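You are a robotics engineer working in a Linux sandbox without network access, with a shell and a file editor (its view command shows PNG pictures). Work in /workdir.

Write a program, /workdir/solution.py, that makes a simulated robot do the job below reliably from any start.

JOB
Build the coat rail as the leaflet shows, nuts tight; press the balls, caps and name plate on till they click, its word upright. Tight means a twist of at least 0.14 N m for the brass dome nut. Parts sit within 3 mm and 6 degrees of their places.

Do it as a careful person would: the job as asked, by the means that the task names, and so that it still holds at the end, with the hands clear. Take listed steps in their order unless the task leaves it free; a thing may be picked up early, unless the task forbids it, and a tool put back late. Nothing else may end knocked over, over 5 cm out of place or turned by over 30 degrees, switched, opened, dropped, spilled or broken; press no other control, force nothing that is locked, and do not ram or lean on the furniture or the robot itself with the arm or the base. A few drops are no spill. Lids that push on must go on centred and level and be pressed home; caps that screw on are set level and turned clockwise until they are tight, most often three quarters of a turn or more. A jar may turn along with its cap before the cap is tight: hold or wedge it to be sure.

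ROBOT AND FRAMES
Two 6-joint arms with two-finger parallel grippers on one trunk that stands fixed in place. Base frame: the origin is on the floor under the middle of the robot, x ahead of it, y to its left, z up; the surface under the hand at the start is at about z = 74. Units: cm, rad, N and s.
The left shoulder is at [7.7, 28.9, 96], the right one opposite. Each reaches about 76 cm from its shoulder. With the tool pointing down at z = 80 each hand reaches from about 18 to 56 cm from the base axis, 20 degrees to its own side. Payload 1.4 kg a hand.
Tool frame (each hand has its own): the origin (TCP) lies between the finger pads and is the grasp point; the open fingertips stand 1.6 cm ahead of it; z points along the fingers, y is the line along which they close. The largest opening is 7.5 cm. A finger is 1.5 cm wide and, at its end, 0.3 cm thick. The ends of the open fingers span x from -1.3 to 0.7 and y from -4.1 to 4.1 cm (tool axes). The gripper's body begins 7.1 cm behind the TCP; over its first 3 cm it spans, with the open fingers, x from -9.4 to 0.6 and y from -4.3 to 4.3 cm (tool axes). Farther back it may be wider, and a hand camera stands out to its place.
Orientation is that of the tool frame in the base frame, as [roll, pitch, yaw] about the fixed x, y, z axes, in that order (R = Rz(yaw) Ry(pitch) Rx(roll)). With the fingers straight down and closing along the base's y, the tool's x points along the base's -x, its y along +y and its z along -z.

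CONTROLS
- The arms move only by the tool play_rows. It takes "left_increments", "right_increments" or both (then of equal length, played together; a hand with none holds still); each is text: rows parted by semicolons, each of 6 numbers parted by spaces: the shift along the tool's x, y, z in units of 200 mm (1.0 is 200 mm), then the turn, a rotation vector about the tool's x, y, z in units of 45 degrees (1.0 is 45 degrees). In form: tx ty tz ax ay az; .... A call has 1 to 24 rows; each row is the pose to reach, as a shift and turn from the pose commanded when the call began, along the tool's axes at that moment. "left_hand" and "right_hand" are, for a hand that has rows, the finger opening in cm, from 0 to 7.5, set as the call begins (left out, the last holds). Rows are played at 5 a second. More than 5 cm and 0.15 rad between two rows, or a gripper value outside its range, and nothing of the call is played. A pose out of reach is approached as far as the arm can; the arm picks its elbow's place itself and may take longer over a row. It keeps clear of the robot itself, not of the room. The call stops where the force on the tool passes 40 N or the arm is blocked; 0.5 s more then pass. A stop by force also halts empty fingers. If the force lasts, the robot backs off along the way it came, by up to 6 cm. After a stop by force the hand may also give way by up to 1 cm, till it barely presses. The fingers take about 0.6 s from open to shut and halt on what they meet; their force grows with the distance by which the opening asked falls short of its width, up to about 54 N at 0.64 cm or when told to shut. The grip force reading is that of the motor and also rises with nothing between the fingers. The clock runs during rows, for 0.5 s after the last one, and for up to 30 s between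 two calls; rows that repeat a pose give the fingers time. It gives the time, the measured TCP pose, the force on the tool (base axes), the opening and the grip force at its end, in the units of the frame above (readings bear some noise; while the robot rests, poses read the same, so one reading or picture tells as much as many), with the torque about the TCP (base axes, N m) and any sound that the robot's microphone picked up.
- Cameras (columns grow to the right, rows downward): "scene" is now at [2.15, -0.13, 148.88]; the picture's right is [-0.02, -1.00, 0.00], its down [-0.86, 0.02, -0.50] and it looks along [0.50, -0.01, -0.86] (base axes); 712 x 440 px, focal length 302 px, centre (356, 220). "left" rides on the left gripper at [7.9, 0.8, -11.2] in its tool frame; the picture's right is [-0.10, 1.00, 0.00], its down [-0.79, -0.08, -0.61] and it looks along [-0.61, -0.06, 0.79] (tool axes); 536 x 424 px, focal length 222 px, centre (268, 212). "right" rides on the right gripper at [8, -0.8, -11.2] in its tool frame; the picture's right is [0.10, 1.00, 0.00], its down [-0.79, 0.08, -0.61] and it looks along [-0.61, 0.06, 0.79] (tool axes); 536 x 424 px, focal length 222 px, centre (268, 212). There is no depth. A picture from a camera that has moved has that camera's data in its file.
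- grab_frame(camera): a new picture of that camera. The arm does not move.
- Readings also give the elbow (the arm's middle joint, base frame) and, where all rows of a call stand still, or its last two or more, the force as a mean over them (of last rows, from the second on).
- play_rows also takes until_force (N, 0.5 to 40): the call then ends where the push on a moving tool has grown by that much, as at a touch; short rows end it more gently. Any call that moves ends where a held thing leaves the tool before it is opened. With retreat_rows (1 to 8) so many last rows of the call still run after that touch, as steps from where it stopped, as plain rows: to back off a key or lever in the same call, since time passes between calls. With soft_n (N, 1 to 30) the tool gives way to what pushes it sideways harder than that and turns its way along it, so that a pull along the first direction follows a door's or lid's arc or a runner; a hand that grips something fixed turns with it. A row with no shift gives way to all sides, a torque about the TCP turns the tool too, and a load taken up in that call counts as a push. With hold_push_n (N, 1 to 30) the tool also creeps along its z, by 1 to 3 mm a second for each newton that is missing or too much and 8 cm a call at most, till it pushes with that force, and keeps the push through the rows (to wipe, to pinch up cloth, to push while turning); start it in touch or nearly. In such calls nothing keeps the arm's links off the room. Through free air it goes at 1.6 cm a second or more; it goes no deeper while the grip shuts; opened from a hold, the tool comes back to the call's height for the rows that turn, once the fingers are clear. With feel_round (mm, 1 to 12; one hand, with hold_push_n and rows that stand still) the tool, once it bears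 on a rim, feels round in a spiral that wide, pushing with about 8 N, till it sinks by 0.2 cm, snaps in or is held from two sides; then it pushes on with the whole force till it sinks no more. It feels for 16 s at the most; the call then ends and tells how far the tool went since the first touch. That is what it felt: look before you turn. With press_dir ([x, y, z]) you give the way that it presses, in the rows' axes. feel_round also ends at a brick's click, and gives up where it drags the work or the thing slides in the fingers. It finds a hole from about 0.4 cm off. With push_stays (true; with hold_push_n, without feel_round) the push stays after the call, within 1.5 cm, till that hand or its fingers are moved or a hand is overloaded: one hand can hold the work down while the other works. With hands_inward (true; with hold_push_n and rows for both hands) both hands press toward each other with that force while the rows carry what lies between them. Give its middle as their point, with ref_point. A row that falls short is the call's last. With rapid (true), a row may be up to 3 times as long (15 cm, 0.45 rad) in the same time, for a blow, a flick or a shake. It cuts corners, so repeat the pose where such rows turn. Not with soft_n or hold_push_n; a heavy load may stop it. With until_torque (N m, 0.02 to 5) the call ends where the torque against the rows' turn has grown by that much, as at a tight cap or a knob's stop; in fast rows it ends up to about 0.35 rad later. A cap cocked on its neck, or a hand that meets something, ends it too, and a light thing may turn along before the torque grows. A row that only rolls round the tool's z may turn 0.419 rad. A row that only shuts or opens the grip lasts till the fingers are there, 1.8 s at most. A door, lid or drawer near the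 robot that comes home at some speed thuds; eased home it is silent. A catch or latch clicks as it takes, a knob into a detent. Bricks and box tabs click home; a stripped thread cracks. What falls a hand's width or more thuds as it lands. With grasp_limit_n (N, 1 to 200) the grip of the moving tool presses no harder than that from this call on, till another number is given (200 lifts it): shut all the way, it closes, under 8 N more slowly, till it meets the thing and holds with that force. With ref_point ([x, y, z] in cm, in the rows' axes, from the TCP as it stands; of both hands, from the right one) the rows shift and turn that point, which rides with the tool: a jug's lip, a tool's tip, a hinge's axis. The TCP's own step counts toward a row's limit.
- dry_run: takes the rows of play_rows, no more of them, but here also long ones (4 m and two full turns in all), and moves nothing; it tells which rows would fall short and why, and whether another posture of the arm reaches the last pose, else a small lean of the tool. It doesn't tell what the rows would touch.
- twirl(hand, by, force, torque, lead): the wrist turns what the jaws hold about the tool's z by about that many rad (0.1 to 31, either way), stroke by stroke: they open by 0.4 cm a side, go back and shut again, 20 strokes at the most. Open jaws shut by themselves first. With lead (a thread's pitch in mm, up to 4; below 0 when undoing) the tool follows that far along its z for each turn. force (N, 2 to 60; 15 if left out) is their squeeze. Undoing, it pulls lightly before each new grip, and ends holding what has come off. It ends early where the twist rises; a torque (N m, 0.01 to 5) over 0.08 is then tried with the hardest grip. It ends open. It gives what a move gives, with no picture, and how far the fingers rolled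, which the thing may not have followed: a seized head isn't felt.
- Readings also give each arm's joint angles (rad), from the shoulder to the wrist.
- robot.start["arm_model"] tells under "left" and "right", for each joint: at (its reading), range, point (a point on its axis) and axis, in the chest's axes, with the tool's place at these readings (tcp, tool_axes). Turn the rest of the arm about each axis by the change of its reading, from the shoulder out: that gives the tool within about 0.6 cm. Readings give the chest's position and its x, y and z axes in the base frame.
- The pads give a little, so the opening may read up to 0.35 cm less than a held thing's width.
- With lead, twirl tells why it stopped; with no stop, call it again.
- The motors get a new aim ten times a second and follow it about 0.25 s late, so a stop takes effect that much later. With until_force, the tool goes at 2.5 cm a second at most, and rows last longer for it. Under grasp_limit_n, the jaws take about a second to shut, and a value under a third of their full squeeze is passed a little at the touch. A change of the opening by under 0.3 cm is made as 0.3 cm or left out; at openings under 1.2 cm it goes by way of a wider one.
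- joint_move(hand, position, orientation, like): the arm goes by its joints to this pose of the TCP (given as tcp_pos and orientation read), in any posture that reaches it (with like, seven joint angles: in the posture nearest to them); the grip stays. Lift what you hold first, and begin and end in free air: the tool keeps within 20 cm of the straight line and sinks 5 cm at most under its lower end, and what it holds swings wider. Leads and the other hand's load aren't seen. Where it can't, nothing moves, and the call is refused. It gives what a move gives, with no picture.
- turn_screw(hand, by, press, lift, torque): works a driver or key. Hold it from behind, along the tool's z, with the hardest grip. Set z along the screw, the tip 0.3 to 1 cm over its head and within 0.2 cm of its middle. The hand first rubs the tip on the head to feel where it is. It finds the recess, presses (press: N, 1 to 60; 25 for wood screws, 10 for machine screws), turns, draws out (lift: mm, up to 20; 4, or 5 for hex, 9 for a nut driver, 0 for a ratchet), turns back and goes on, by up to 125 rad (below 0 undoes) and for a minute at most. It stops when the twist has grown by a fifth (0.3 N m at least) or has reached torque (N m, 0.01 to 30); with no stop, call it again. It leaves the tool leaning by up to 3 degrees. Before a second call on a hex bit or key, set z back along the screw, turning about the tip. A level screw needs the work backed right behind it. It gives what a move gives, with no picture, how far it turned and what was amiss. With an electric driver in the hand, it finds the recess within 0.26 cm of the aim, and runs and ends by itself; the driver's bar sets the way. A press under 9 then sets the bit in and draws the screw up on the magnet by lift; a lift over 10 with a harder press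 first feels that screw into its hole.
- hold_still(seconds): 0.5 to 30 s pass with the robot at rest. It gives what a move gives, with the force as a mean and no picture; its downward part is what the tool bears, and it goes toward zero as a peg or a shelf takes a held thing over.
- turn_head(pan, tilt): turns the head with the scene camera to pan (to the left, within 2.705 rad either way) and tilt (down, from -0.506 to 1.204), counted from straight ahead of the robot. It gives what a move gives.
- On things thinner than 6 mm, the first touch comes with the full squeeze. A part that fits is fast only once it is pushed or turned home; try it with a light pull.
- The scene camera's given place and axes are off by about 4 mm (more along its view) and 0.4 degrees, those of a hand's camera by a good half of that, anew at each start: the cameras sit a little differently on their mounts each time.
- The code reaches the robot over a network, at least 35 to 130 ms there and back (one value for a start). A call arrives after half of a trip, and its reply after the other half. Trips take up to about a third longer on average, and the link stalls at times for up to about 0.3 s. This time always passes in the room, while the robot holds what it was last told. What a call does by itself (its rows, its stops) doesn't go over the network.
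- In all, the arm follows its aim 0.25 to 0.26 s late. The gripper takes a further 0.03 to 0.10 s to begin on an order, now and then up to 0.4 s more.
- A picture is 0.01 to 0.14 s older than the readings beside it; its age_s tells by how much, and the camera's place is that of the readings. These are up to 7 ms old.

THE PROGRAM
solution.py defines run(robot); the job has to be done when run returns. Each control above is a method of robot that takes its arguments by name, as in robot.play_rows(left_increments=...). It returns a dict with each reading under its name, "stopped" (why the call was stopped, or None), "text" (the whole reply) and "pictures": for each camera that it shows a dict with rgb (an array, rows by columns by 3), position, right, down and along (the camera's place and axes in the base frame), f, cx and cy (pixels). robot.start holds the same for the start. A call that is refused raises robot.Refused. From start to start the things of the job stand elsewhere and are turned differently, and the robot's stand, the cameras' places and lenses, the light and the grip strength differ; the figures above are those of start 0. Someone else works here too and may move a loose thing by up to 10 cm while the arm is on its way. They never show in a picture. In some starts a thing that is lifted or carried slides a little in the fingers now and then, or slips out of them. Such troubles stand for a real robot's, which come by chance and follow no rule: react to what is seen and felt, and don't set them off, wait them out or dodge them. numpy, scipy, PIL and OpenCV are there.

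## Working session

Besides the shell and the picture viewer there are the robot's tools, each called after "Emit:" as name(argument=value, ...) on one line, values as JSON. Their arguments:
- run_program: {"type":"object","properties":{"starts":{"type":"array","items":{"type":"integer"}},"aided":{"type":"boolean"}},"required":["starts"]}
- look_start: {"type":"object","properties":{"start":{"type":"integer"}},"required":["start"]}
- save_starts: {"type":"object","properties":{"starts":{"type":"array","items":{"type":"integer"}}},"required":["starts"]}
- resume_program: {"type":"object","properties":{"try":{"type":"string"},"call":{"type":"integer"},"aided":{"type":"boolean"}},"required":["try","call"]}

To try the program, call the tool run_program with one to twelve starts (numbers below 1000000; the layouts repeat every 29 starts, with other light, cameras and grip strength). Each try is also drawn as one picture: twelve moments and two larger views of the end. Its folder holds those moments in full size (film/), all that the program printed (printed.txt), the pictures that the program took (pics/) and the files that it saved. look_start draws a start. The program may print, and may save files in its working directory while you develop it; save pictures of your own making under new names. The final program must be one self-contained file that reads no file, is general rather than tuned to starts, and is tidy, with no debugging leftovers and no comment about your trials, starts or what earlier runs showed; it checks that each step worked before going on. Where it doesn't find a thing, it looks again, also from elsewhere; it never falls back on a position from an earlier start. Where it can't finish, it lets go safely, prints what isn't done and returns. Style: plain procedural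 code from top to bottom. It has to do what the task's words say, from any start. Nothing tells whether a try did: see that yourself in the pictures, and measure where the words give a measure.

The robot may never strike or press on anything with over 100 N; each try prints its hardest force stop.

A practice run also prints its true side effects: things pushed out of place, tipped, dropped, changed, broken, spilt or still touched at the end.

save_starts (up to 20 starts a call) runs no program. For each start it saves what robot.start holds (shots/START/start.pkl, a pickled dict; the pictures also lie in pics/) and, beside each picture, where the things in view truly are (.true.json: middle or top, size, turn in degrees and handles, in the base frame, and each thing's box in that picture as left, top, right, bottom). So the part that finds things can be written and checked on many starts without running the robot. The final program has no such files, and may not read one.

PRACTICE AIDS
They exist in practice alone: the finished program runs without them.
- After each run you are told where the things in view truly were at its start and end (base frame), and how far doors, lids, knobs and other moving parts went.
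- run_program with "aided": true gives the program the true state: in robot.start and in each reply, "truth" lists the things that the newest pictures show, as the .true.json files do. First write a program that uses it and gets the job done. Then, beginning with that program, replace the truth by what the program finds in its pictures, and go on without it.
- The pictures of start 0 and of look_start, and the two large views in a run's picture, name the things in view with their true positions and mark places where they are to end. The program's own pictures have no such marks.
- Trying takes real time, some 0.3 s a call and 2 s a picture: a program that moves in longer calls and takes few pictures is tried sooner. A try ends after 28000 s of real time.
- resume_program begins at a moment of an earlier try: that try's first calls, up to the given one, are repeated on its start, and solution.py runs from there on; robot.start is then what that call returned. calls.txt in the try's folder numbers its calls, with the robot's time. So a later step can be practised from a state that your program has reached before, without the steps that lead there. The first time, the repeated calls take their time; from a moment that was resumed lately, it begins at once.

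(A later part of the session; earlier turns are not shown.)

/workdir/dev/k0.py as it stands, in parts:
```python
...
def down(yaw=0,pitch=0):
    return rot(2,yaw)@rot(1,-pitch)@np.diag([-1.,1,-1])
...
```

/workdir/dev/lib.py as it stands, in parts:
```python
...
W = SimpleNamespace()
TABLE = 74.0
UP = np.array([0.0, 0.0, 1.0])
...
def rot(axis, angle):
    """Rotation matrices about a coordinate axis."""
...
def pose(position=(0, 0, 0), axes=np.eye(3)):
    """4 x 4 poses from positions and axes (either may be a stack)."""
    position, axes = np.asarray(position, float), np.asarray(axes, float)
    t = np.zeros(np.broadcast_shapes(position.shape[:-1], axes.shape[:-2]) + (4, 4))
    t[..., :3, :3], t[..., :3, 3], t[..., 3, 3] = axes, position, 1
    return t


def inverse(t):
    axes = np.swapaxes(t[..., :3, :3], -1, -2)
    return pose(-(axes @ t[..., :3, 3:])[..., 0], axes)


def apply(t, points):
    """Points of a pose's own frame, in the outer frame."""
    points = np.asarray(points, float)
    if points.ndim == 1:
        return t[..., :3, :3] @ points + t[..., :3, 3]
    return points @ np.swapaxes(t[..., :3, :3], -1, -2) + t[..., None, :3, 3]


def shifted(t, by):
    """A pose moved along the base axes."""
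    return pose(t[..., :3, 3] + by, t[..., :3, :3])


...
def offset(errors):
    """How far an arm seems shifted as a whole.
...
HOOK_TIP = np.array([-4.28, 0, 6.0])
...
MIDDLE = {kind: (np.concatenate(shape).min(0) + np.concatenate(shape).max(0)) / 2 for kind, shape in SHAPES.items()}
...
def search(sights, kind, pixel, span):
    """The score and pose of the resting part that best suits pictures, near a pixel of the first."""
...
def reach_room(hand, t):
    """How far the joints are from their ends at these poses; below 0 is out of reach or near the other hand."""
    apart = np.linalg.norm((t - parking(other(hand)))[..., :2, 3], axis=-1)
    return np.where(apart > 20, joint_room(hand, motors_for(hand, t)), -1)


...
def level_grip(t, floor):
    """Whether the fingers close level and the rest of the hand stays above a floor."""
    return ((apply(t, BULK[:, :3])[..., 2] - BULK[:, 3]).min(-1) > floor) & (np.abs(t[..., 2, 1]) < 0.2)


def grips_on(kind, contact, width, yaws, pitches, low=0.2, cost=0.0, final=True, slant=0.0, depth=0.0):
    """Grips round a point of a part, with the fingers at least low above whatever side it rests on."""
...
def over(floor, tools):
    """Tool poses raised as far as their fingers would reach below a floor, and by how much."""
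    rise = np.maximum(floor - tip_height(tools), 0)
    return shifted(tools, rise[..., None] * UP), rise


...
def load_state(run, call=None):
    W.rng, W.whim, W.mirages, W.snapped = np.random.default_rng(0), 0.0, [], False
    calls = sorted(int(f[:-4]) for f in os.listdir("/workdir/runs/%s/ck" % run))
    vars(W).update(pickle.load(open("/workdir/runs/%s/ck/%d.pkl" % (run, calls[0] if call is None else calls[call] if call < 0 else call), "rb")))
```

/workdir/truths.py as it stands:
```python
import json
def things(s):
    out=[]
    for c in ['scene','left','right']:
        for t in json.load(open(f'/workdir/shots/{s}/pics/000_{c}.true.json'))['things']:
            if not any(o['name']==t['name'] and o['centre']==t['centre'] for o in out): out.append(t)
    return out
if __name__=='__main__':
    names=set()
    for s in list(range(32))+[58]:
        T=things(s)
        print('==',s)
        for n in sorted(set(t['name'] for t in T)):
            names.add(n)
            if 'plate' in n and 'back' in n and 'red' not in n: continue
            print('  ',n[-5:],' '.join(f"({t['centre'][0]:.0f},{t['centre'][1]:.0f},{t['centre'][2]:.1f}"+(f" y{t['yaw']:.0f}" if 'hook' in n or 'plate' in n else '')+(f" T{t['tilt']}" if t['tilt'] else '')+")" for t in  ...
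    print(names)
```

View /workdir/v/a.png

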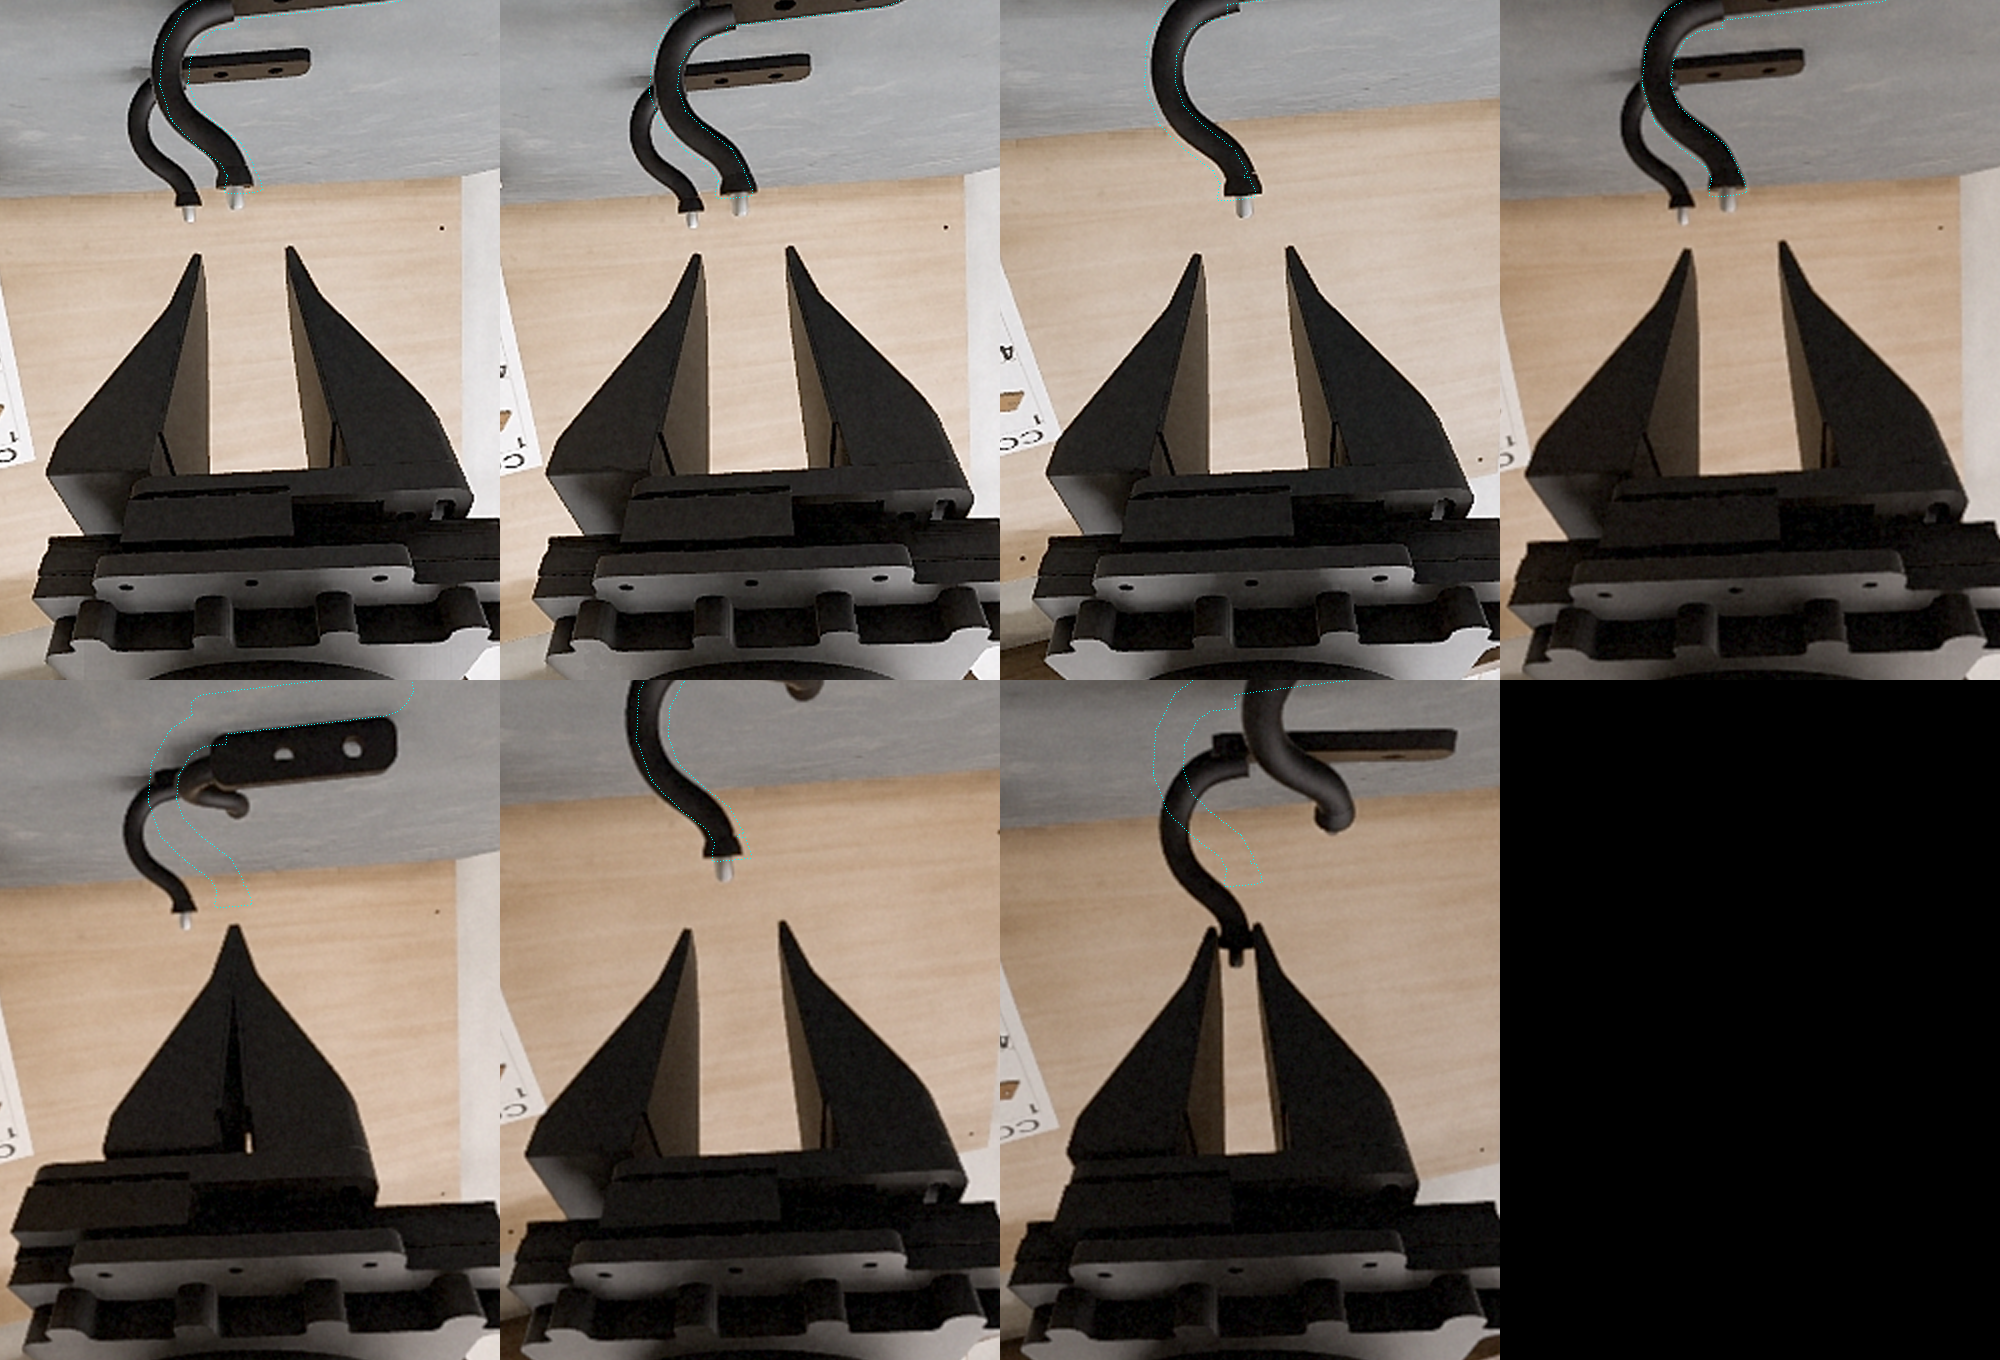

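```bash
cd /workdir/dev; cat > t101.py <<'E'
import glob,re,numpy as np
rows=[]
for d in sorted(glob.glob('/workdir/runs/0[34][0-9]_start*')):
    run=d.split('/')[-1]
    if int(run[:3])<35: continue
    try: L=open(d+'/log.txt').read().split('\n')
    except: continue
    ex=None
    for i,l in enumerate(L):
        m=re.search(r'examine \w+ hook .*-> \[(.*?)\] tilt (\d+) yaw (-?\d+)',l)
        if m: ex=(np.array(m[1].split(),float),int(m[2]),int(m[3]))
        m=re.search(r'plan (\w+) staged \S+ \S+ yaw (-?\d+) pitch (-?\d+) \[(1.2|0.95)\]',l)
        if m and ex and ex[1]<20:
            nxt=[]
            for k in L[i+1:i+16]:
                if 'examine' in k or 'check' in k: break
                nxt.append(k)
            t=' '.join(nxt)
            shut=re.search(r'shut (\S+)',t); held=re.search(r'held (\[.*?\]) (\[.*?\])',t); down=re.search(r'down (\[.*?\])',t); over=re.search(r'over (\[.*?\])',t)
            tr=re.search(r'TROUBLE (.*?) (\[|$)',t)
            r=np.hypot(ex[0][0]-6,abs(ex[0][1])-30)
            rows.append((int(m[3]),'%s %s r%.0f rel %4d p%s w%s over %s down %s shut %s spin %s %s'%(run[:3]+run[9:],l.split()[0][1:],r,(int(m[2])-ex[2]+180)%360-180,m[3],m[4],over and over[1],down and down[1],shut and shut[1],held and held[2],tr[1] if tr else '')))
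rows.sort(key=lambda r:r[0])
low=[r for p,r in rows if p<35]
print(len(low),'low pitch; troubles:',sum(not r.endswith(' ') for r in low))
for p,r in rows:
    if p>=35 or not r.endswith(' '): print(re.sub(' +',' ',r))
E
python t101.py
```

```text
5 low pitch; troubles: 0
03567 260 r60 rel -112 p40 w1.2 over [-0.08 -0.089 0.058] down [-0.097 -0.044 -0.162] shut 1.130 spin [-0.055 -0.02 0.042] 
03719 319 r63 rel -68 p40 w1.2 over [ 0.031 -0.153 -0.019] down [0.038 0.057 0.002] shut 1.130 spin [-0.003 0.014 0.008] 
0378 350 r58 rel -113 p40 w1.2 over [-0.07 0.227 0.02 ] down [0.081 0.002 0.083] shut 1.120 spin [-0.007 -0.008 0.003] 
038124 294 r58 rel -112 p40 w1.2 over [ 0.084 -0.101 -0.043] down [0.021 0.021 0.008] shut 1.140 spin [-0.029 0.011 -0.004] 
038125 652 r59 rel -113 p40 w1.2 over [ 0.039 -0.134 0.039] down [ 0.04 -0.056 0.094] shut 1.120 spin [-0.011 0.006 0.002] 
038136 448 r61 rel -68 p40 w1.2 over [-0.008 -0.039 -0.041] down [-0.033 0.045 0.071] shut 1.120 spin [-0.047 0.016 -0.01 ] 
043201 442 r60 rel 45 p40 w1.2 over [ 0.006 -0.081 -0.048] down [-0.007 -0.079 0.045] shut 1.110 spin [-0.003 0.003 -0.004] 
043203 79 r61 rel -67 p40 w1.2 over [-0.094 -0.198 -0.104] down [0.016 0.011 0.108] shut 1.120 spin [-0.056 0.057 -0.092] 
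043211 360 r58 rel -112 p40 w1.2 over [ 0.002 -0.032 -0.034] down [ 0.061 -0.037 0.016] shut 1.130 spin [-0.01 0.023 -0.004] 
048512 317 r63 rel -68 p40 w1.2 over [ 0.054 -0.139 0.036] down [0.044 0.014 0.048] shut 1.120 spin [-0.007 0.015 0.007] 
048560 593 r59 rel -135 p40 w1.2 over [-0.028 0.204 -0.015] down [ 0.001 -0.03 -0.017] shut 1.120 spin [-0.009 0.009 -0.002] 
049298 283 r58 rel -112 p40 w1.2 over [ 0.102 -0.138 -0.038] down [0.064 0.007 0.027] shut 1.130 spin [-0.009 0.011 0.002] 
049299 417 r60 rel -135 p40 w1.2 over [-0.141 -0.014 0.043] down [-0.012 -0.005 0.092] shut 1.120 spin [-0.009 0.008 -0.004] 
03539 322 r56 rel -45 p41 w1.2 over [ 0.033 -0.053 -0.052] down [0.017 0.031 0.064] shut 1.120 spin [-0.019 -0.001 -0.033] 
038119 331 r60 rel -45 p50 w1.2 over [ 0.024 0.011 -0.017] down [ 0.009 -0.056 -0.066] shut 1.120 spin [-0.021 -0. 0.001] 
038125 1667 r51 rel -23 p50 w1.2 over [-0.024 0.015 -0.054] down [-0.046 -0.066 -0.09 ] shut 1.120 spin [ 0.02 0.007 -0.009] 
043201 79 r64 rel 112 p50 w1.2 over [ 0.019 0.066 -0.023] down [ 0.025 0.035 -0.083] shut 1.110 spin [ 0.071 -0.016 -0.011] 
043206 341 r60 rel -45 p50 w1.2 over [-0.124 0.225 0.049] down [-0.007 0.024 0. ] shut 1.110 spin [0.003 0.016 0.008] 
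043207 467 r66 rel 135 p50 w1.2 over [-0.057 -0.002 -0.015] down [-0.051 -0.066 -0.026] shut 1.120 spin [0.004 0.008 0.001] 
048560 819 r43 rel -68 p50 w1.2 over [-0.057 0.173 0.022] down [ 0.035 -0.021 -0.028] shut 1.130 spin [-0.003 0.012 0.012] 
049328 608 r59 rel -113 p50 w1.2 over [-0.049 -0.042 0.035] down [-0.068 0.065 0.047] shut 1.130 spin [-0.013 0.036 -0.013] 
03567 236 r69 rel -90 p60 w1.2 over [ 0.012 -0.258 0.041] down [-0.015 0.007 0.003] shut 0.000 spin None the fingers missed a hook
03596 115 r69 rel -90 p60 w1.2 over [-0.042 0.155 0.013] down [-0.03 -0.041 -0.063] shut 1.110 spin [-0.006 0.048 0.003] 
0379 362 r69 rel -90 p60 w1.2 over [ 0.04 -0.236 -0.075] down [-0.001 0.055 0.09 ] shut 1.100 spin [-0.009 0.019 -0.034] 
038118 438 r70 rel 112 p60 w1.2 over [-0.215 0.147 -0.046] down [ 0.041 -0.02 -0.004] shut 1.100 spin [0.041 0.025 0.016] 
038125 374 r68 rel -90 p60 w1.2 over [ 0.16 -0.26 -0.059] down [0.034 0.046 0.055] shut 0.000 spin None the fingers missed a hook 
038141 449 r72 rel -23 p60 w1.2 over [ 0.121 -0.181 0.032] down [-0.018 0.025 -0.095] shut 1.120 spin [ 0.003 0.009 -0. ] the arm was stopped on its way 
038154 369 r69 rel -90 p60 w1.2 over [ 0.033 -0.059 -0.115] down [-0.077 0.047 0.054] shut 1.120 spin [-0.01 0.053 -0.06 ] 
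038154 584 r59 rel -113 p60 w1.2 over [-0.066 -0.021 -0.026] down [-0.027 -0.025 0.001] shut 1.120 spin [-0.012 0.043 -0.023] 
039125 602 r59 rel -113 p60 w1.2 over [-0.049 -0.133 -0.016] down [0.05 0.036 0.044] shut 1.120 spin [-0.009 0.024 -0.008] 
043205 441 r70 rel 112 p60 w1.2 over [-0.152 0.22 0.001] down [0.012 0.062 0.013] shut 1.120 spin [0.03 0.028 0.014] 
043210 453 r68 rel 22 p60 w1.2 over [ 0.065 0.019 -0.02 ] down [0.013 0.062 0.058] shut 1.110 spin [0.008 0.004 0.008] 
048210 446 r69 rel 23 p60 w1.2 over [ 0.241 -0.333 0.116] down [-0.002 0.004 -0.036] shut 1.110 spin [-0.003 0.015 0.002] 
048500 422 r68 rel 23 p60 w1.2 over [-0.074 0.184 -0.08 ] down [-0.03 0.031 0.112] shut 1.120 spin [0.001 0.009 0.001] 
048524 541 r70 rel 113 p60 w1.2 over [-0.151 0.065 0.034] down [ 0.007 -0.011 0. ] shut 1.120 spin [0.017 0.029 0.019] 
048531 383 r69 rel -90 p60 w1.2 over [ 0.08 -0.22 0.057] down [-0.006 -0.065 0.015] shut 1.110 spin [-0.005 0.009 0.011] 
048531 545 r59 rel -113 p60 w1.2 over [ 0.038 -0.156 0.019] down [-0.095 0.013 -0.016] shut 1.110 spin [-0.009 0.01 -0.003] 
048535 433 r68 rel 23 p60 w1.2 over [ 0.08 -0.278 -0.073] down [-0.025 0.016 -0.085] shut 1.130 spin [ 0.002 0.007 -0.001] 
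048560 380 r68 rel -90 p60 w1.2 over [ 0.064 -0.262 -0.135] down [-0.057 -0.028 -0.013] shut 0.000 spin None the fingers missed a hook 
049299 393 r69 rel -90 p60 w1.2 over [-0.084 -0.016 -0.1 ] down [ 0.044 -0.044 -0.056] shut 1.110 spin [ 0.016 0.154 -0.05 ] the hook has slipped 
049328 387 r68 rel -90 p60 w1.2 over [ 0.031 -0.233 -0.096] down [-0.022 0.003 0.008] shut 0.000 spin None the fingers missed a hook 
049328 409 r69 rel -90 p60 w1.2 over [-0.081 0.166 -0.022] down [-0.037 -0.032 0.015] shut 0.000 spin None the fingers missed a hook 
03539 76 r76 rel -30 p66 w1.2 over [ 0.011 0.225 -0.019] down [ 0.038 0.039 -0.008] shut 1.120 spin [-0.001 -0.003 0.002] 
03596 144 r75 rel -100 p66 w1.2 over [ 0.049 -0.263 -0.049] down [0.045 0.006 0.084] shut 1.120 spin [-0.023 0.012 -0.012] 
043209 517 r73 rel 60 p66 w1.2 over [ 0.166 -0.168 0.003] down [0.01 0.029 0.03 ] shut 1.120 spin [-0.006 0.014 -0.005] 
03710 324 r76 rel -20 p70 w1.2 over [0.021 0.08 0.016] down [-0.086 0.002 0.012] shut 1.100 spin [-0.013 0.007 0.003] 
0379 448 r75 rel -90 p70 w1.2 over [ 0.003 -0.165 0.016] down [-0.002 -0.027 -0.011] shut 1.120 spin [-0.004 -0.128 -0.013] there is no room to put a hook down
038125 398 r75 rel -90 p70 w1.2 over [ 0.115 -0.227 0.089] down [0.056 0.028 0.077] shut 1.110 spin [-0.005 0.026 0.008] 
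038126 324 r76 rel -20 p70 w1.2 over [ 0.088 -0.121 0.011] down [0.03 0.006 0.014] shut 1.100 spin [-0.011 0.002 0.003] 
038154 446 r75 rel -90 p70 w1.2 over [ 0.031 0.126 -0.052] down [ 0.008 -0.055 -0.104] shut 1.100 spin [-0.062 -0.095 -0.013] there is no room to put a hook down 
048531 458 r75 rel -90 p70 w1.2 over [ 0.095 -0.135 0.162] down [-0.058 -0.002 -0.057] shut 1.110 spin [-0.041 -0.12 -0.009] 
048560 404 r75 rel -90 p70 w1.2 over [ 0.121 -0.242 -0.117] down [-0.053 0.003 -0.092] shut 1.120 spin [-0.031 -0.093 -0.01 ] 
049299 492 r75 rel -90 p70 w1.2 over [ 0.059 -0.255 -0.089] down [-0.046 0.016 -0.117] shut 1.110 spin [-0.055 -0.111 0.012] the arm was stopped on its way 
049300 383 r76 rel -20 p70 w1.2 over [-0.008 0.133 -0.139] down [ 0.034 -0.001 0.073] shut 1.110 spin [-0. 0.037 -0.002] the hook has slipped 
049328 586 r74 rel -90 p70 w1.2 over [-0.046 0.23 -0.068] down [ 0.019 -0.007 -0.114] shut 0.000 spin None the fingers missed a hook 
```

```bash
cd /workdir/dev; export OMP_NUM_THREADS=1 OPENBLAS_NUM_THREADS=1; cat > t102.py <<'E'
from dv import *
for run,mid,yaw in (('049_start299',[79.848,41.721,77],103),('049_start328',[79.6,41.4,77],103),('048_start531',[79.7,41.4,77],102),('049_start300',[80.1,47.1,77],42)):
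    load_state(run); W.held=None; print(run,offset(W.errors['left']))
    R=rot(2,np.radians(yaw)); t=pose(np.array(mid)*[1,1,0]+74*UP-R@MIDDLE['hook']*[1,1,0],R)
    rel0=np.round((np.degrees(np.arctan2(mid[1]-30,mid[0]-6))-yaw)/10)*10
    print('      ',*['%5d'%r for r in rel0+np.arange(-30,31,10)])
    for p,rise in ((60,.25),(63,.25),(66,.15),(68,.15),(70,.15),(72,.5),(74,.9)):
        out=[]
        for rel in rel0+np.arange(-30,31,10):
            best=np.nan
            for d in np.arange(-1,2.6,.1):
                g=grips_on('hook',HOOK_TIP+rise*UP,1.2,[rel],[p],0.1,0,False,depth=d)
                tl=t@g.pose
                if level_grip(tl,TABLE)[0] and all(reach_room('left',shifted(tl,h*UP))[0]>.04 for h in (0,2.5)): best=d
            out.append('%5.1f'%best)
        print(p,rise,*out)
E
python t102.py; cat x13.py | head -60; cat z2.py
```

```text
049_start299 [ 0.165 -0.254 -0.129]
        -120  -110  -100   -90   -80   -70   -60
60 0.25   nan   nan   nan   nan   nan   nan   nan
63 0.25   nan   nan   nan   nan   nan   nan   nan
66 0.15   nan   nan  -0.9  -0.9   nan   nan   nan
68 0.15   nan   nan   0.1   0.3   nan   nan   nan
70 0.15   nan  -0.6   0.1   0.1  -0.6   nan   nan
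72 0.5   nan  -0.3  -0.3  -0.3  -0.3   nan   nan
74 0.9   nan  -0.7  -0.7  -0.7  -0.7   nan   nan
049_start328 [ 0.185 -0.213 -0.114]
        -120  -110  -100   -90   -80   -70   -60
60 0.25   nan   nan   nan   nan   nan   nan   nan
63 0.25   nan   nan   nan   nan   nan   nan   nan
66 0.15   nan   nan  -0.6  -0.6   nan   nan   nan
68 0.15   nan  -0.7   1.3   1.2  -0.8   nan   nan
70 0.15   nan  -0.3   0.1   0.1   0.1   nan   nan
72 0.5   nan  -0.3  -0.3  -0.3  -0.3   nan   nan
74 0.9  -0.8  -0.7  -0.7  -0.7  -0.7  -1.0   nan
048_start531 [ 0.104 -0.362 -0.021]
        -120  -110  -100   -90   -80   -70   -60
60 0.25   nan   nan   nan   nan   nan   nan   nan
63 0.25   nan   nan   nan   nan   nan   nan   nan
66 0.15   nan   nan  -0.8  -0.7   nan   nan   nan
68 0.15   nan  -1.0   1.3   1.2  -0.9   nan   nan
70 0.15   nan  -0.6   0.1   0.1   0.1   nan   nan
72 0.5   nan  -0.3  -0.3  -0.3  -0.3   nan   nan
74 0.9   nan  -0.7  -0.7  -0.7  -0.7  -0.9   nan
049_start300 [ 0.74  -0.225 -0.234]
         -60   -50   -40   -30   -20   -10     0
60 0.25   nan   nan   nan   nan   nan   nan   nan
63 0.25   nan   nan   nan  -1.0   nan   nan   nan
66 0.15   nan   nan  -0.4  -0.0  -0.3   nan   nan
68 0.15   nan  -1.0   0.1   0.4   0.2  -0.8   nan
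70 0.15   nan  -0.5   0.2   0.2   0.2  -0.4   nan
72 0.5   nan  -0.3  -0.3  -0.3  -0.3  -0.3   nan
74 0.9   nan  -0.7  -0.7  -0.7  -0.7  -0.7   nan

def bring(kind, at, force=False):
    at = np.array([*at, 75.0])
    for _ in range(3):
        try:
            W.lost = at
            part = find_loose(kind, None, at)
            if force:
                place = sweep(part)
                part = part if place is None else find_loose(kind, None, place)
            part = fetch(part)
            relay(part, approach(part, None))
            note("BROUGHT", kind); print("brought", kind)
            return
        except (Trouble, W.robot.Refused) as e:
            note("TROUBLE", e); recover()


def main(robot):
    s = int(os.getcwd().split("start")[-1])
    begin(robot)
    calibrate()
    checkpoint("calibrated")
    steps = []
    if s in (9, 20, 10, 38):
        steps = [(k, 2 if s == 38 else 3) for k in ("plate", "hook", "nut")]
    if s in (39, 67):
        steps = [(k, i) for k in ("plate", "hook", "ball") for i in (1, 2)] + [("name", 0)]
    if s in (1, 8, 30, 37):
        if s > 20:
            FLAT.clear()
        else:
            W.parts = W.parts
        bring("name", (67, 2))
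        bring("ball", (70, -10), True); bring("nut", (70, -10), True)
    if s == 78:
        gather(); bring("ball", (75, -16))
    if s == 96:
        bring("nut", (75, -32)); bring("hook", (73, 42)); bring("hook", (80, 41))
    if s == 39:
        bring("hook", (80, 47))
    for kind, index in steps:
        try:
            do_step(kind, index)
        except Trouble as e:
            note("GAVE UP", kind, index, e); print("gave up", kind, index); break
        checkpoint("done %s %d" % (kind, index))
    park()

TRIES = 3

def run(robot):
    harness(robot, main)


def run(robot):
    harness(robot, run_job)
```

```bash
cd /workdir/dev; export OMP_NUM_THREADS=1 OPENBLAS_NUM_THREADS=1; cat > t103.py <<'E'
from dv import *
np.set_printoptions(precision=2)
def show(name,g,c):
    p=apply(inverse(g.pose),np.array(c,float)); z=g.pose[:,:3,2]
    print(name,' '.join('%d:(%.2f,%.2f)%s'%(np.round(np.degrees(np.arctan2(-t[2,0],-t[2,2]))),a[0],a[2],'*'*int(f)) for t,a,f in zip(g.pose,p,level_grip(g.pose,0))))
c=HOOK_TIP-[0,0,.08]
for yaw in (90,112.5):
    show('collar %s'%yaw,grips_on("hook", HOOK_TIP-.2*UP, 1.2,[yaw], np.arange(-30,31,10), 0.1),c)
    show('collar %s'%yaw,grips_on("hook", HOOK_TIP+.25*UP, 1.2,[yaw], [40,50,60], 0.1,depth=.25),c)
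    show('collar %s'%yaw,grips_on("hook", HOOK_TIP+.15*UP, 1.2,[yaw], [66,70], 0.1),c)
show('side',grips_on("hook", HOOK_TIP+.1*UP, 1.2,[90], np.r_[-140:-39:10, 60:141:10], 0.1),c)
ar=np.arange(-170,181,10)
show('nut',grips_on("nut", [0, 0, 0.65], 2.14, [0], ar),[0,0,.65])
show('ball',grips_on("ball", [0, 0, 0.85], 2.2, [0], ar,.25),[0,0,.95])
show('cap',grips_on("cap", [0, 0, 0.5], 2.05, [0], ar),[0,0,.5])
show('name',grips_on("name", [0, 0, 0.5], 5.54, [0], ar),[0,0,.5])
E
python t103.py; sed -i 's/\[rel\],\[p\],0.1,0/[rel],[p],-9,0/; s/((60,.25),(63,.25),(66,.15),(68,.15),(70,.15),(72,.5),(74,.9))/((66,.15),(68,.15),(70,.15),(71,.35),(72,.6))/' t102.py; python t102.py
```

```text
collar 90 -30:(-0.04,0.95)* -20:(-0.06,0.94)* -10:(-0.08,0.93)* 0:(-0.10,0.93)* 10:(-0.12,0.93)* 20:(-0.14,0.94)* 30:(-0.16,0.95)*
collar 90 40:(0.11,1.05)* 50:(0.15,1.01)* 60:(-0.17,1.49)*
collar 90 66:(-0.07,1.48)* 70:(-0.03,1.44)*
collar 112.5 -30:(-0.04,0.95)* -20:(-0.06,0.94)* -10:(-0.08,0.93)* 0:(-0.10,0.93)* 10:(-0.12,0.93)* 20:(-0.14,0.94)* 30:(-0.16,0.95)*
collar 112.5 40:(0.11,1.05)* 50:(0.15,1.01)* 60:(0.19,0.97)*
collar 112.5 66:(0.11,1.14)* 70:(0.12,1.13)*
side -140:(-0.22,0.91) -130:(-0.48,1.28) -120:(-0.41,1.28) -110:(-0.34,1.23) -100:(-0.29,1.15) -90:(-0.27,1.17) -80:(-0.22,1.32) -70:(-0.13,1.42) -60:(-0.02,1.48)* -50:(0.09,1.50)* -40:(-0.22,1.19)* 60:(-0.18,1.48)* 70:(-0.07,1.42)* 80:(0.02,1.32) 90:(0.07,1.17) 100:(0.09,1.15) 110:(0.14,1.23) 120:(0.21,1.28) 130:(0.28,1.28) 140:(0.35,1.24)
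nut -170:(-0.10,1.05) -160:(-0.10,1.05) -150:(-0.09,1.07) -140:(-0.05,1.12) -130:(-0.01,1.12) -120:(-0.11,1.07) -110:(-0.10,1.05) -100:(-0.10,1.05) -90:(-0.10,1.05) -80:(-0.10,1.05) -70:(-0.10,1.05) -60:(-0.09,1.07) -50:(-0.05,1.12) -40:(-0.01,1.12) -30:(-0.31,1.42)* -20:(-0.22,1.37)* -10:(-0.14,1.28)* 0:(-0.10,1.15)* 10:(-0.06,1.28)* 20:(0.02,1.37)* 30:(0.11,1.42)* 40:(0.21,1.42)* 50:(0.30,1.38)* 60:(-0.11,1.07) 70:(-0.10,1.05) 80:(-0.10,1.05) 90:(-0.10,1.05) 100:(-0.10,1.05) 110:(-0.10,1.05) 120:(-0.09,1.07) 130:(-0.05,1.12) 140:(-0.01,1.12) 150:(-0.11,1.07) 160:(-0.10,1.05) 170:(-0.10,1.05) 180:(-0.10,1.05)
ball -170:(-0.08,1.15) -160:(-0.07,1.14) -150:(-0.05,1.14) -140:(-0.03,1.14) -130:(0.01,1.14) -120:(-0.03,1.12) -110:(-0.01,1.08) -100:(-0.00,1.07) -90:(0.00,1.05) -80:(-0.00,1.03) -70:(-0.01,1.02) -60:(-0.00,1.02) -50:(0.03,1.05) -40:(0.05,1.05) -30:(-0.19,1.20)* -20:(-0.13,1.13)* -10:(-0.10,1.03)* 0:(-0.10,0.95)* 10:(-0.10,1.03)* 20:(-0.07,1.13)* 30:(-0.01,1.20)* 40:(0.05,1.23)* 50:(0.10,1.22)* 60:(-0.20,1.02) 70:(-0.19,1.02) 80:(-0.20,1.03) 90:(-0.20,1.05) 100:(-0.20,1.07) 110:(-0.19,1.08) 120:(-0.17,1.12) 130:(-0.12,1.18) 140:(-0.08,1.20) 150:(-0.15,1.14) 160:(-0.13,1.14) 170:(-0.12,1.15) 180:(-0.10,1.15)
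cap -170:(-0.07,1.25) -160:(0.01,1.34) -150:(0.10,1.39) -140:(0.19,1.40) -130:(0.27,1.36) -120:(-0.12,1.09) -110:(-0.10,1.05) -100:(-0.10,1.05) -90:(-0.10,1.05) -80:(-0.10,1.05) -70:(-0.10,1.05) -60:(-0.08,1.09) -50:(-0.03,1.13) -40:(0.00,1.14) -30:(-0.39,1.55)* -20:(-0.27,1.51)* -10:(-0.17,1.42)* 0:(-0.10,1.30)* 10:(-0.03,1.42)* 20:(0.07,1.51)* 30:(0.19,1.55)* 40:(0.31,1.54)* 50:(0.41,1.48)* 60:(-0.12,1.09) 70:(-0.10,1.05) 80:(-0.10,1.05) 90:(-0.10,1.05) 100:(-0.10,1.05) 110:(-0.10,1.05) 120:(-0.08,1.09) 130:(-0.03,1.13) 140:(0.00,1.14) 150:(-0.30,1.39) 160:(-0.21,1.34) 170:(-0.13,1.25) 180:(-0.10,1.12)
name -170:(-0.03,1.42) -160:(0.07,1.51) -150:(0.19,1.55) -140:(0.31,1.54) -130:(0.41,1.48) -120:(-0.10,1.05) -110:(-0.10,1.05) -100:(-0.10,1.05) -90:(-0.10,1.05) -80:(-0.10,1.05) -70:(-0.10,1.05) -60:(-0.10,1.05) -50:(-0.10,1.05) -40:(-0.10,1.05) -30:(-0.39,1.55)* -20:(-0.27,1.51)* -10:(-0.17,1.42)* 0:(-0.10,1.30)* 10:(-0.03,1.42)* 20:(0.07,1.51)* 30:(0.19,1.55)* 40:(0.31,1.54)* 50:(0.41,1.48)* 60:(-0.10,1.05) 70:(-0.10,1.05) 80:(-0.10,1.05) 90:(-0.10,1.05) 100:(-0.10,1.05) 110:(-0.10,1.05) 120:(-0.10,1.05) 130:(-0.10,1.05) 140:(-0.10,1.05) 150:(-0.39,1.55) 160:(-0.27,1.51) 170:(-0.17,1.42) 180:(-0.10,1.30)
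049_start299 [ 0.165 -0.254 -0.129]
        -120  -110  -100   -90   -80   -70   -60
66 0.15   nan   nan  -0.9  -0.9   nan   nan   nan
68 0.15   nan   nan  -0.4  -0.4   nan   nan   nan
70 0.15   nan  -0.6  -0.0  -0.0  -0.6   nan   nan
71 0.35   nan  -0.4  -0.0  -0.0  -0.4   nan   nan
72 0.6   nan  -0.2  -0.0  -0.0  -0.2   nan   nan
049_start328 [ 0.185 -0.213 -0.114]
        -120  -110  -100   -90   -80   -70   -60
66 0.15   nan   nan  -0.6  -0.6   nan   nan   nan
68 0.15   nan  -0.7  -0.1  -0.1  -0.8   nan   nan
70 0.15   nan  -0.3   0.2   0.2  -0.3   nan   nan
71 0.35   nan  -0.1  -0.0  -0.0  -0.1   nan   nan
72 0.6   nan  -0.0  -0.0  -0.0  -0.0   nan   nan
048_start531 [ 0.104 -0.362 -0.021]
        -120  -110  -100   -90   -80   -70   -60
66 0.15   nan   nan  -0.8  -0.7   nan   nan   nan
68 0.15   nan  -1.0  -0.3  -0.2  -0.9   nan   nan
70 0.15   nan  -0.6   0.2   0.2  -0.4   nan   nan
71 0.35   nan  -0.3  -0.0  -0.0  -0.2   nan   nan
72 0.6   nan  -0.1  -0.0  -0.0  -0.0   nan   nan
049_start300 [ 0.74  -0.225 -0.234]
         -60   -50   -40   -30   -20   -10     0
66 0.15   nan   nan  -0.4  -0.0  -0.3   nan   nan
68 0.15   nan  -1.0   0.1   0.4   0.2  -0.8   nan
70 0.15   nan  -0.5   0.2   0.2   0.2  -0.4   nan
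71 0.35   nan  -0.3  -0.0  -0.0  -0.0  -0.1   nan
72 0.6   nan  -0.1  -0.0  -0.0  -0.0  -0.0   nan
```

```bash
cd /workdir/dev; grep -n "heard: pop" ../runs/049_start310/log.txt | cut -c1-200; n=$(grep -n "heard: pop" ../runs/049_start310/log.txt | cut -d: -f1); sed -n "$((n-32)),$((n+14))p" ../runs/049_start310/log.txt | cut -c1-220; grep -c "heard: pop" ../runs/04[389]_*/log.txt ../runs/03[78]_*/log.txt | grep -v ":0"
```

```text
1312:[2415 3784]    >> play_rows {} ['heard: pop']
[2386 3767]    hover [-0.101 -0.     1.39 ] [-0.071  0.179 -0.026] 0.302 yaw 30 pitch 40
[2388 3768]    held [0.   0.   0.08] [-0.     0.005 -0.   ] [0.492] 1.950
[2388 3768]    hover [-0.026  0.013  1.161] [-0.042  0.149 -0.02 ] 0.298 yaw 30 pitch 40
[2390 3769]    held [-0.003  0.001  0.088] [-0.    -0.001  0.   ] [0.552] 1.950
[2390 3769]    hover [0.109 0.099 0.926] [-0.085  0.161 -0.031] 0.283 yaw 30 pitch 40
[2392 3770]    held [-0.     0.001  0.079] [-0.     0.004 -0.   ] [0.504] 1.950
[2392 3770]    hover [-0.072  0.007  1.197] [-0.006  0.125  0.072] 0.300 yaw 30 pitch 40
[2394 3770]    held [-0.002  0.001  0.085] [-0.     0.001 -0.   ] [0.501] 1.950
[2394 3770]    hover [-0.064  0.008  1.251] [0.001 0.105 0.054] 0.293 yaw 30 pitch 40
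[2396 3771]    held [-0.001  0.001  0.082] [-0.     0.003 -0.   ] [0.505] 1.950
[2396 3771]    hover [-0.033  0.121  1.176] [ 0.084 -0.057  0.016] 0.288 yaw 30 pitch 40
[2398 3772]    held [0.002 0.004 0.076] [-0.     0.006 -0.   ] [0.52] 1.950
[2398 3772]    hover [0.035 0.062 1.094] [ 0.083 -0.088  0.003] 0.289 yaw 30 pitch 40
[2398 3772] CHECKPOINT hover cap 1 call 2398 cpu 368 real 7077
[2399 3773]    lower 0.200 [-0.048  0.009  0.857] [0.5 0.7 1. ]
[2400 3774]    lower 0.400 [-0.044  0.059  0.667] [0.3 0.3 1.1]
[2401 3774]    lower 0.600 [-0.018  0.035  0.467] [-1.9 -0.5  0.4]
[2402 3775]    lower 0.800 [0.013 0.015 0.328] [ 0.2 -0.3  0.5]
[2403 3776]    lower 1.000 [ 0.021 -0.029  0.059] [-0.9 -1.9  0.4]
[2404 3777]    lower 1.200 [ 0.001  0.04  -0.062] [-1.  -0.9  3.8]
[2405 3777]    lower 1.400 [ 0.002 -0.02  -0.121] [-2.8 -1.3  7.3]
[2405 3777]    tap 0 -0.06 [ 0.002 -0.02  -0.121] F [-2.8 -1.3  7.3] T [-0.05  0.11  0.  ] gap 1.950
[2406 3778]    push [-0.    -0.017 -0.171] F [-4.  -1.4 10.2] T [-0.04  0.04 -0.01] gap 1.950
[2407 3779]    push [-0.061  0.096 -0.301] F [-4.7 -2.  14.6] T [-0.08  0.14  0.01] gap 1.950
[2408 3780]    push [-0.063  0.026 -0.32 ] F [-4.6 -1.1 14.1] T [-0.09  0.08 -0.02] gap 1.950
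[2409 3780]    push [-0.114  0.123 -0.45 ] F [-7.2 -3.8 18.3] T [-0.1   0.12 -0.04] gap 1.950
[2410 3781]    push [-0.145  0.121 -0.499] F [-7.9 -4.2 19. ] T [-0.09  0.11 -0.01] gap 1.950
[2411 3782]    push [-0.159  0.163 -0.568] F [-9.3 -3.7 21.3] T [-0.07  0.09  0.04] gap 1.950
[2412 3783]    push [-0.141  0.11  -0.676] F [-10.3  -5.   24. ] T [-0.06  0.11  0.  ] gap 1.950
[2413 3784]    push [-0.175  0.16  -0.813] F [-11.5  -5.6  25.4] T [-0.03  0.09  0.01] gap 1.950
[2414 3784]    >> play_rows {} ['heard: snap']
[2414 3784]    push [-0.221  0.234 -0.859] F [-12.5  -5.7  28.1] T [ 0.    0.15 -0.03] gap 1.950
[2415 3784]    >> play_rows {} ['heard: pop']
[2423 3799]    rail [ 0.136 -0.024 -0.008] -0.003 [0.354 0.366 0.327] [ 1.218  0.534 -0.085]
[2423 3799] check cap 1 [-0.068 -0.005  0.112] [-0.01   0.003 -0.   ] [0.479 0.372 0.5  ]
[2423 3799] CHECKPOINT done cap 1 call 2423 cpu 369 real 7142
[2431 3814]    word [0.923 0.933 0.925]
[2431 3814] examine left name [49.641 65.338 74.5  ] -> [49.516 64.986 74.641] tilt 0 yaw -1 [0.923 0.933 0.925]
[2431 3814]  name [49.516 64.986 74.641]
[2431 3814] plan left direct 41.124 7.040 yaw -1 pitch 50 [5.54]
[2437 3823]    rail [0.088 0.107 0.041] -0.000 [0.348 0.266 0.412] [-0.479  2.271 -2.195]
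[2439 3827]    over [-0.054  0.08  -0.097] 0.422
[2441 3829]    down [-0.044  0.02  -0.023] [-0.2 -1.6  0.3]
[2442 3831]    shut 5.520 5.540
[2444 3832]    held [-0.005  0.001  0.062] [0.    0.01  0.001] [0.302] 5.520
[2449 3841]    held [-0.009  0.001  0.084] [0.001 0.02  0.   ] [0.197] 5.520
[2449 3841]    hover [-0.037 -0.074  1.821 -0.027 -0.074  1.825] [ 0.016  0.077 -0.058] 0.316 yaw -0 pitch 49
../runs/049_start310/log.txt:1
```

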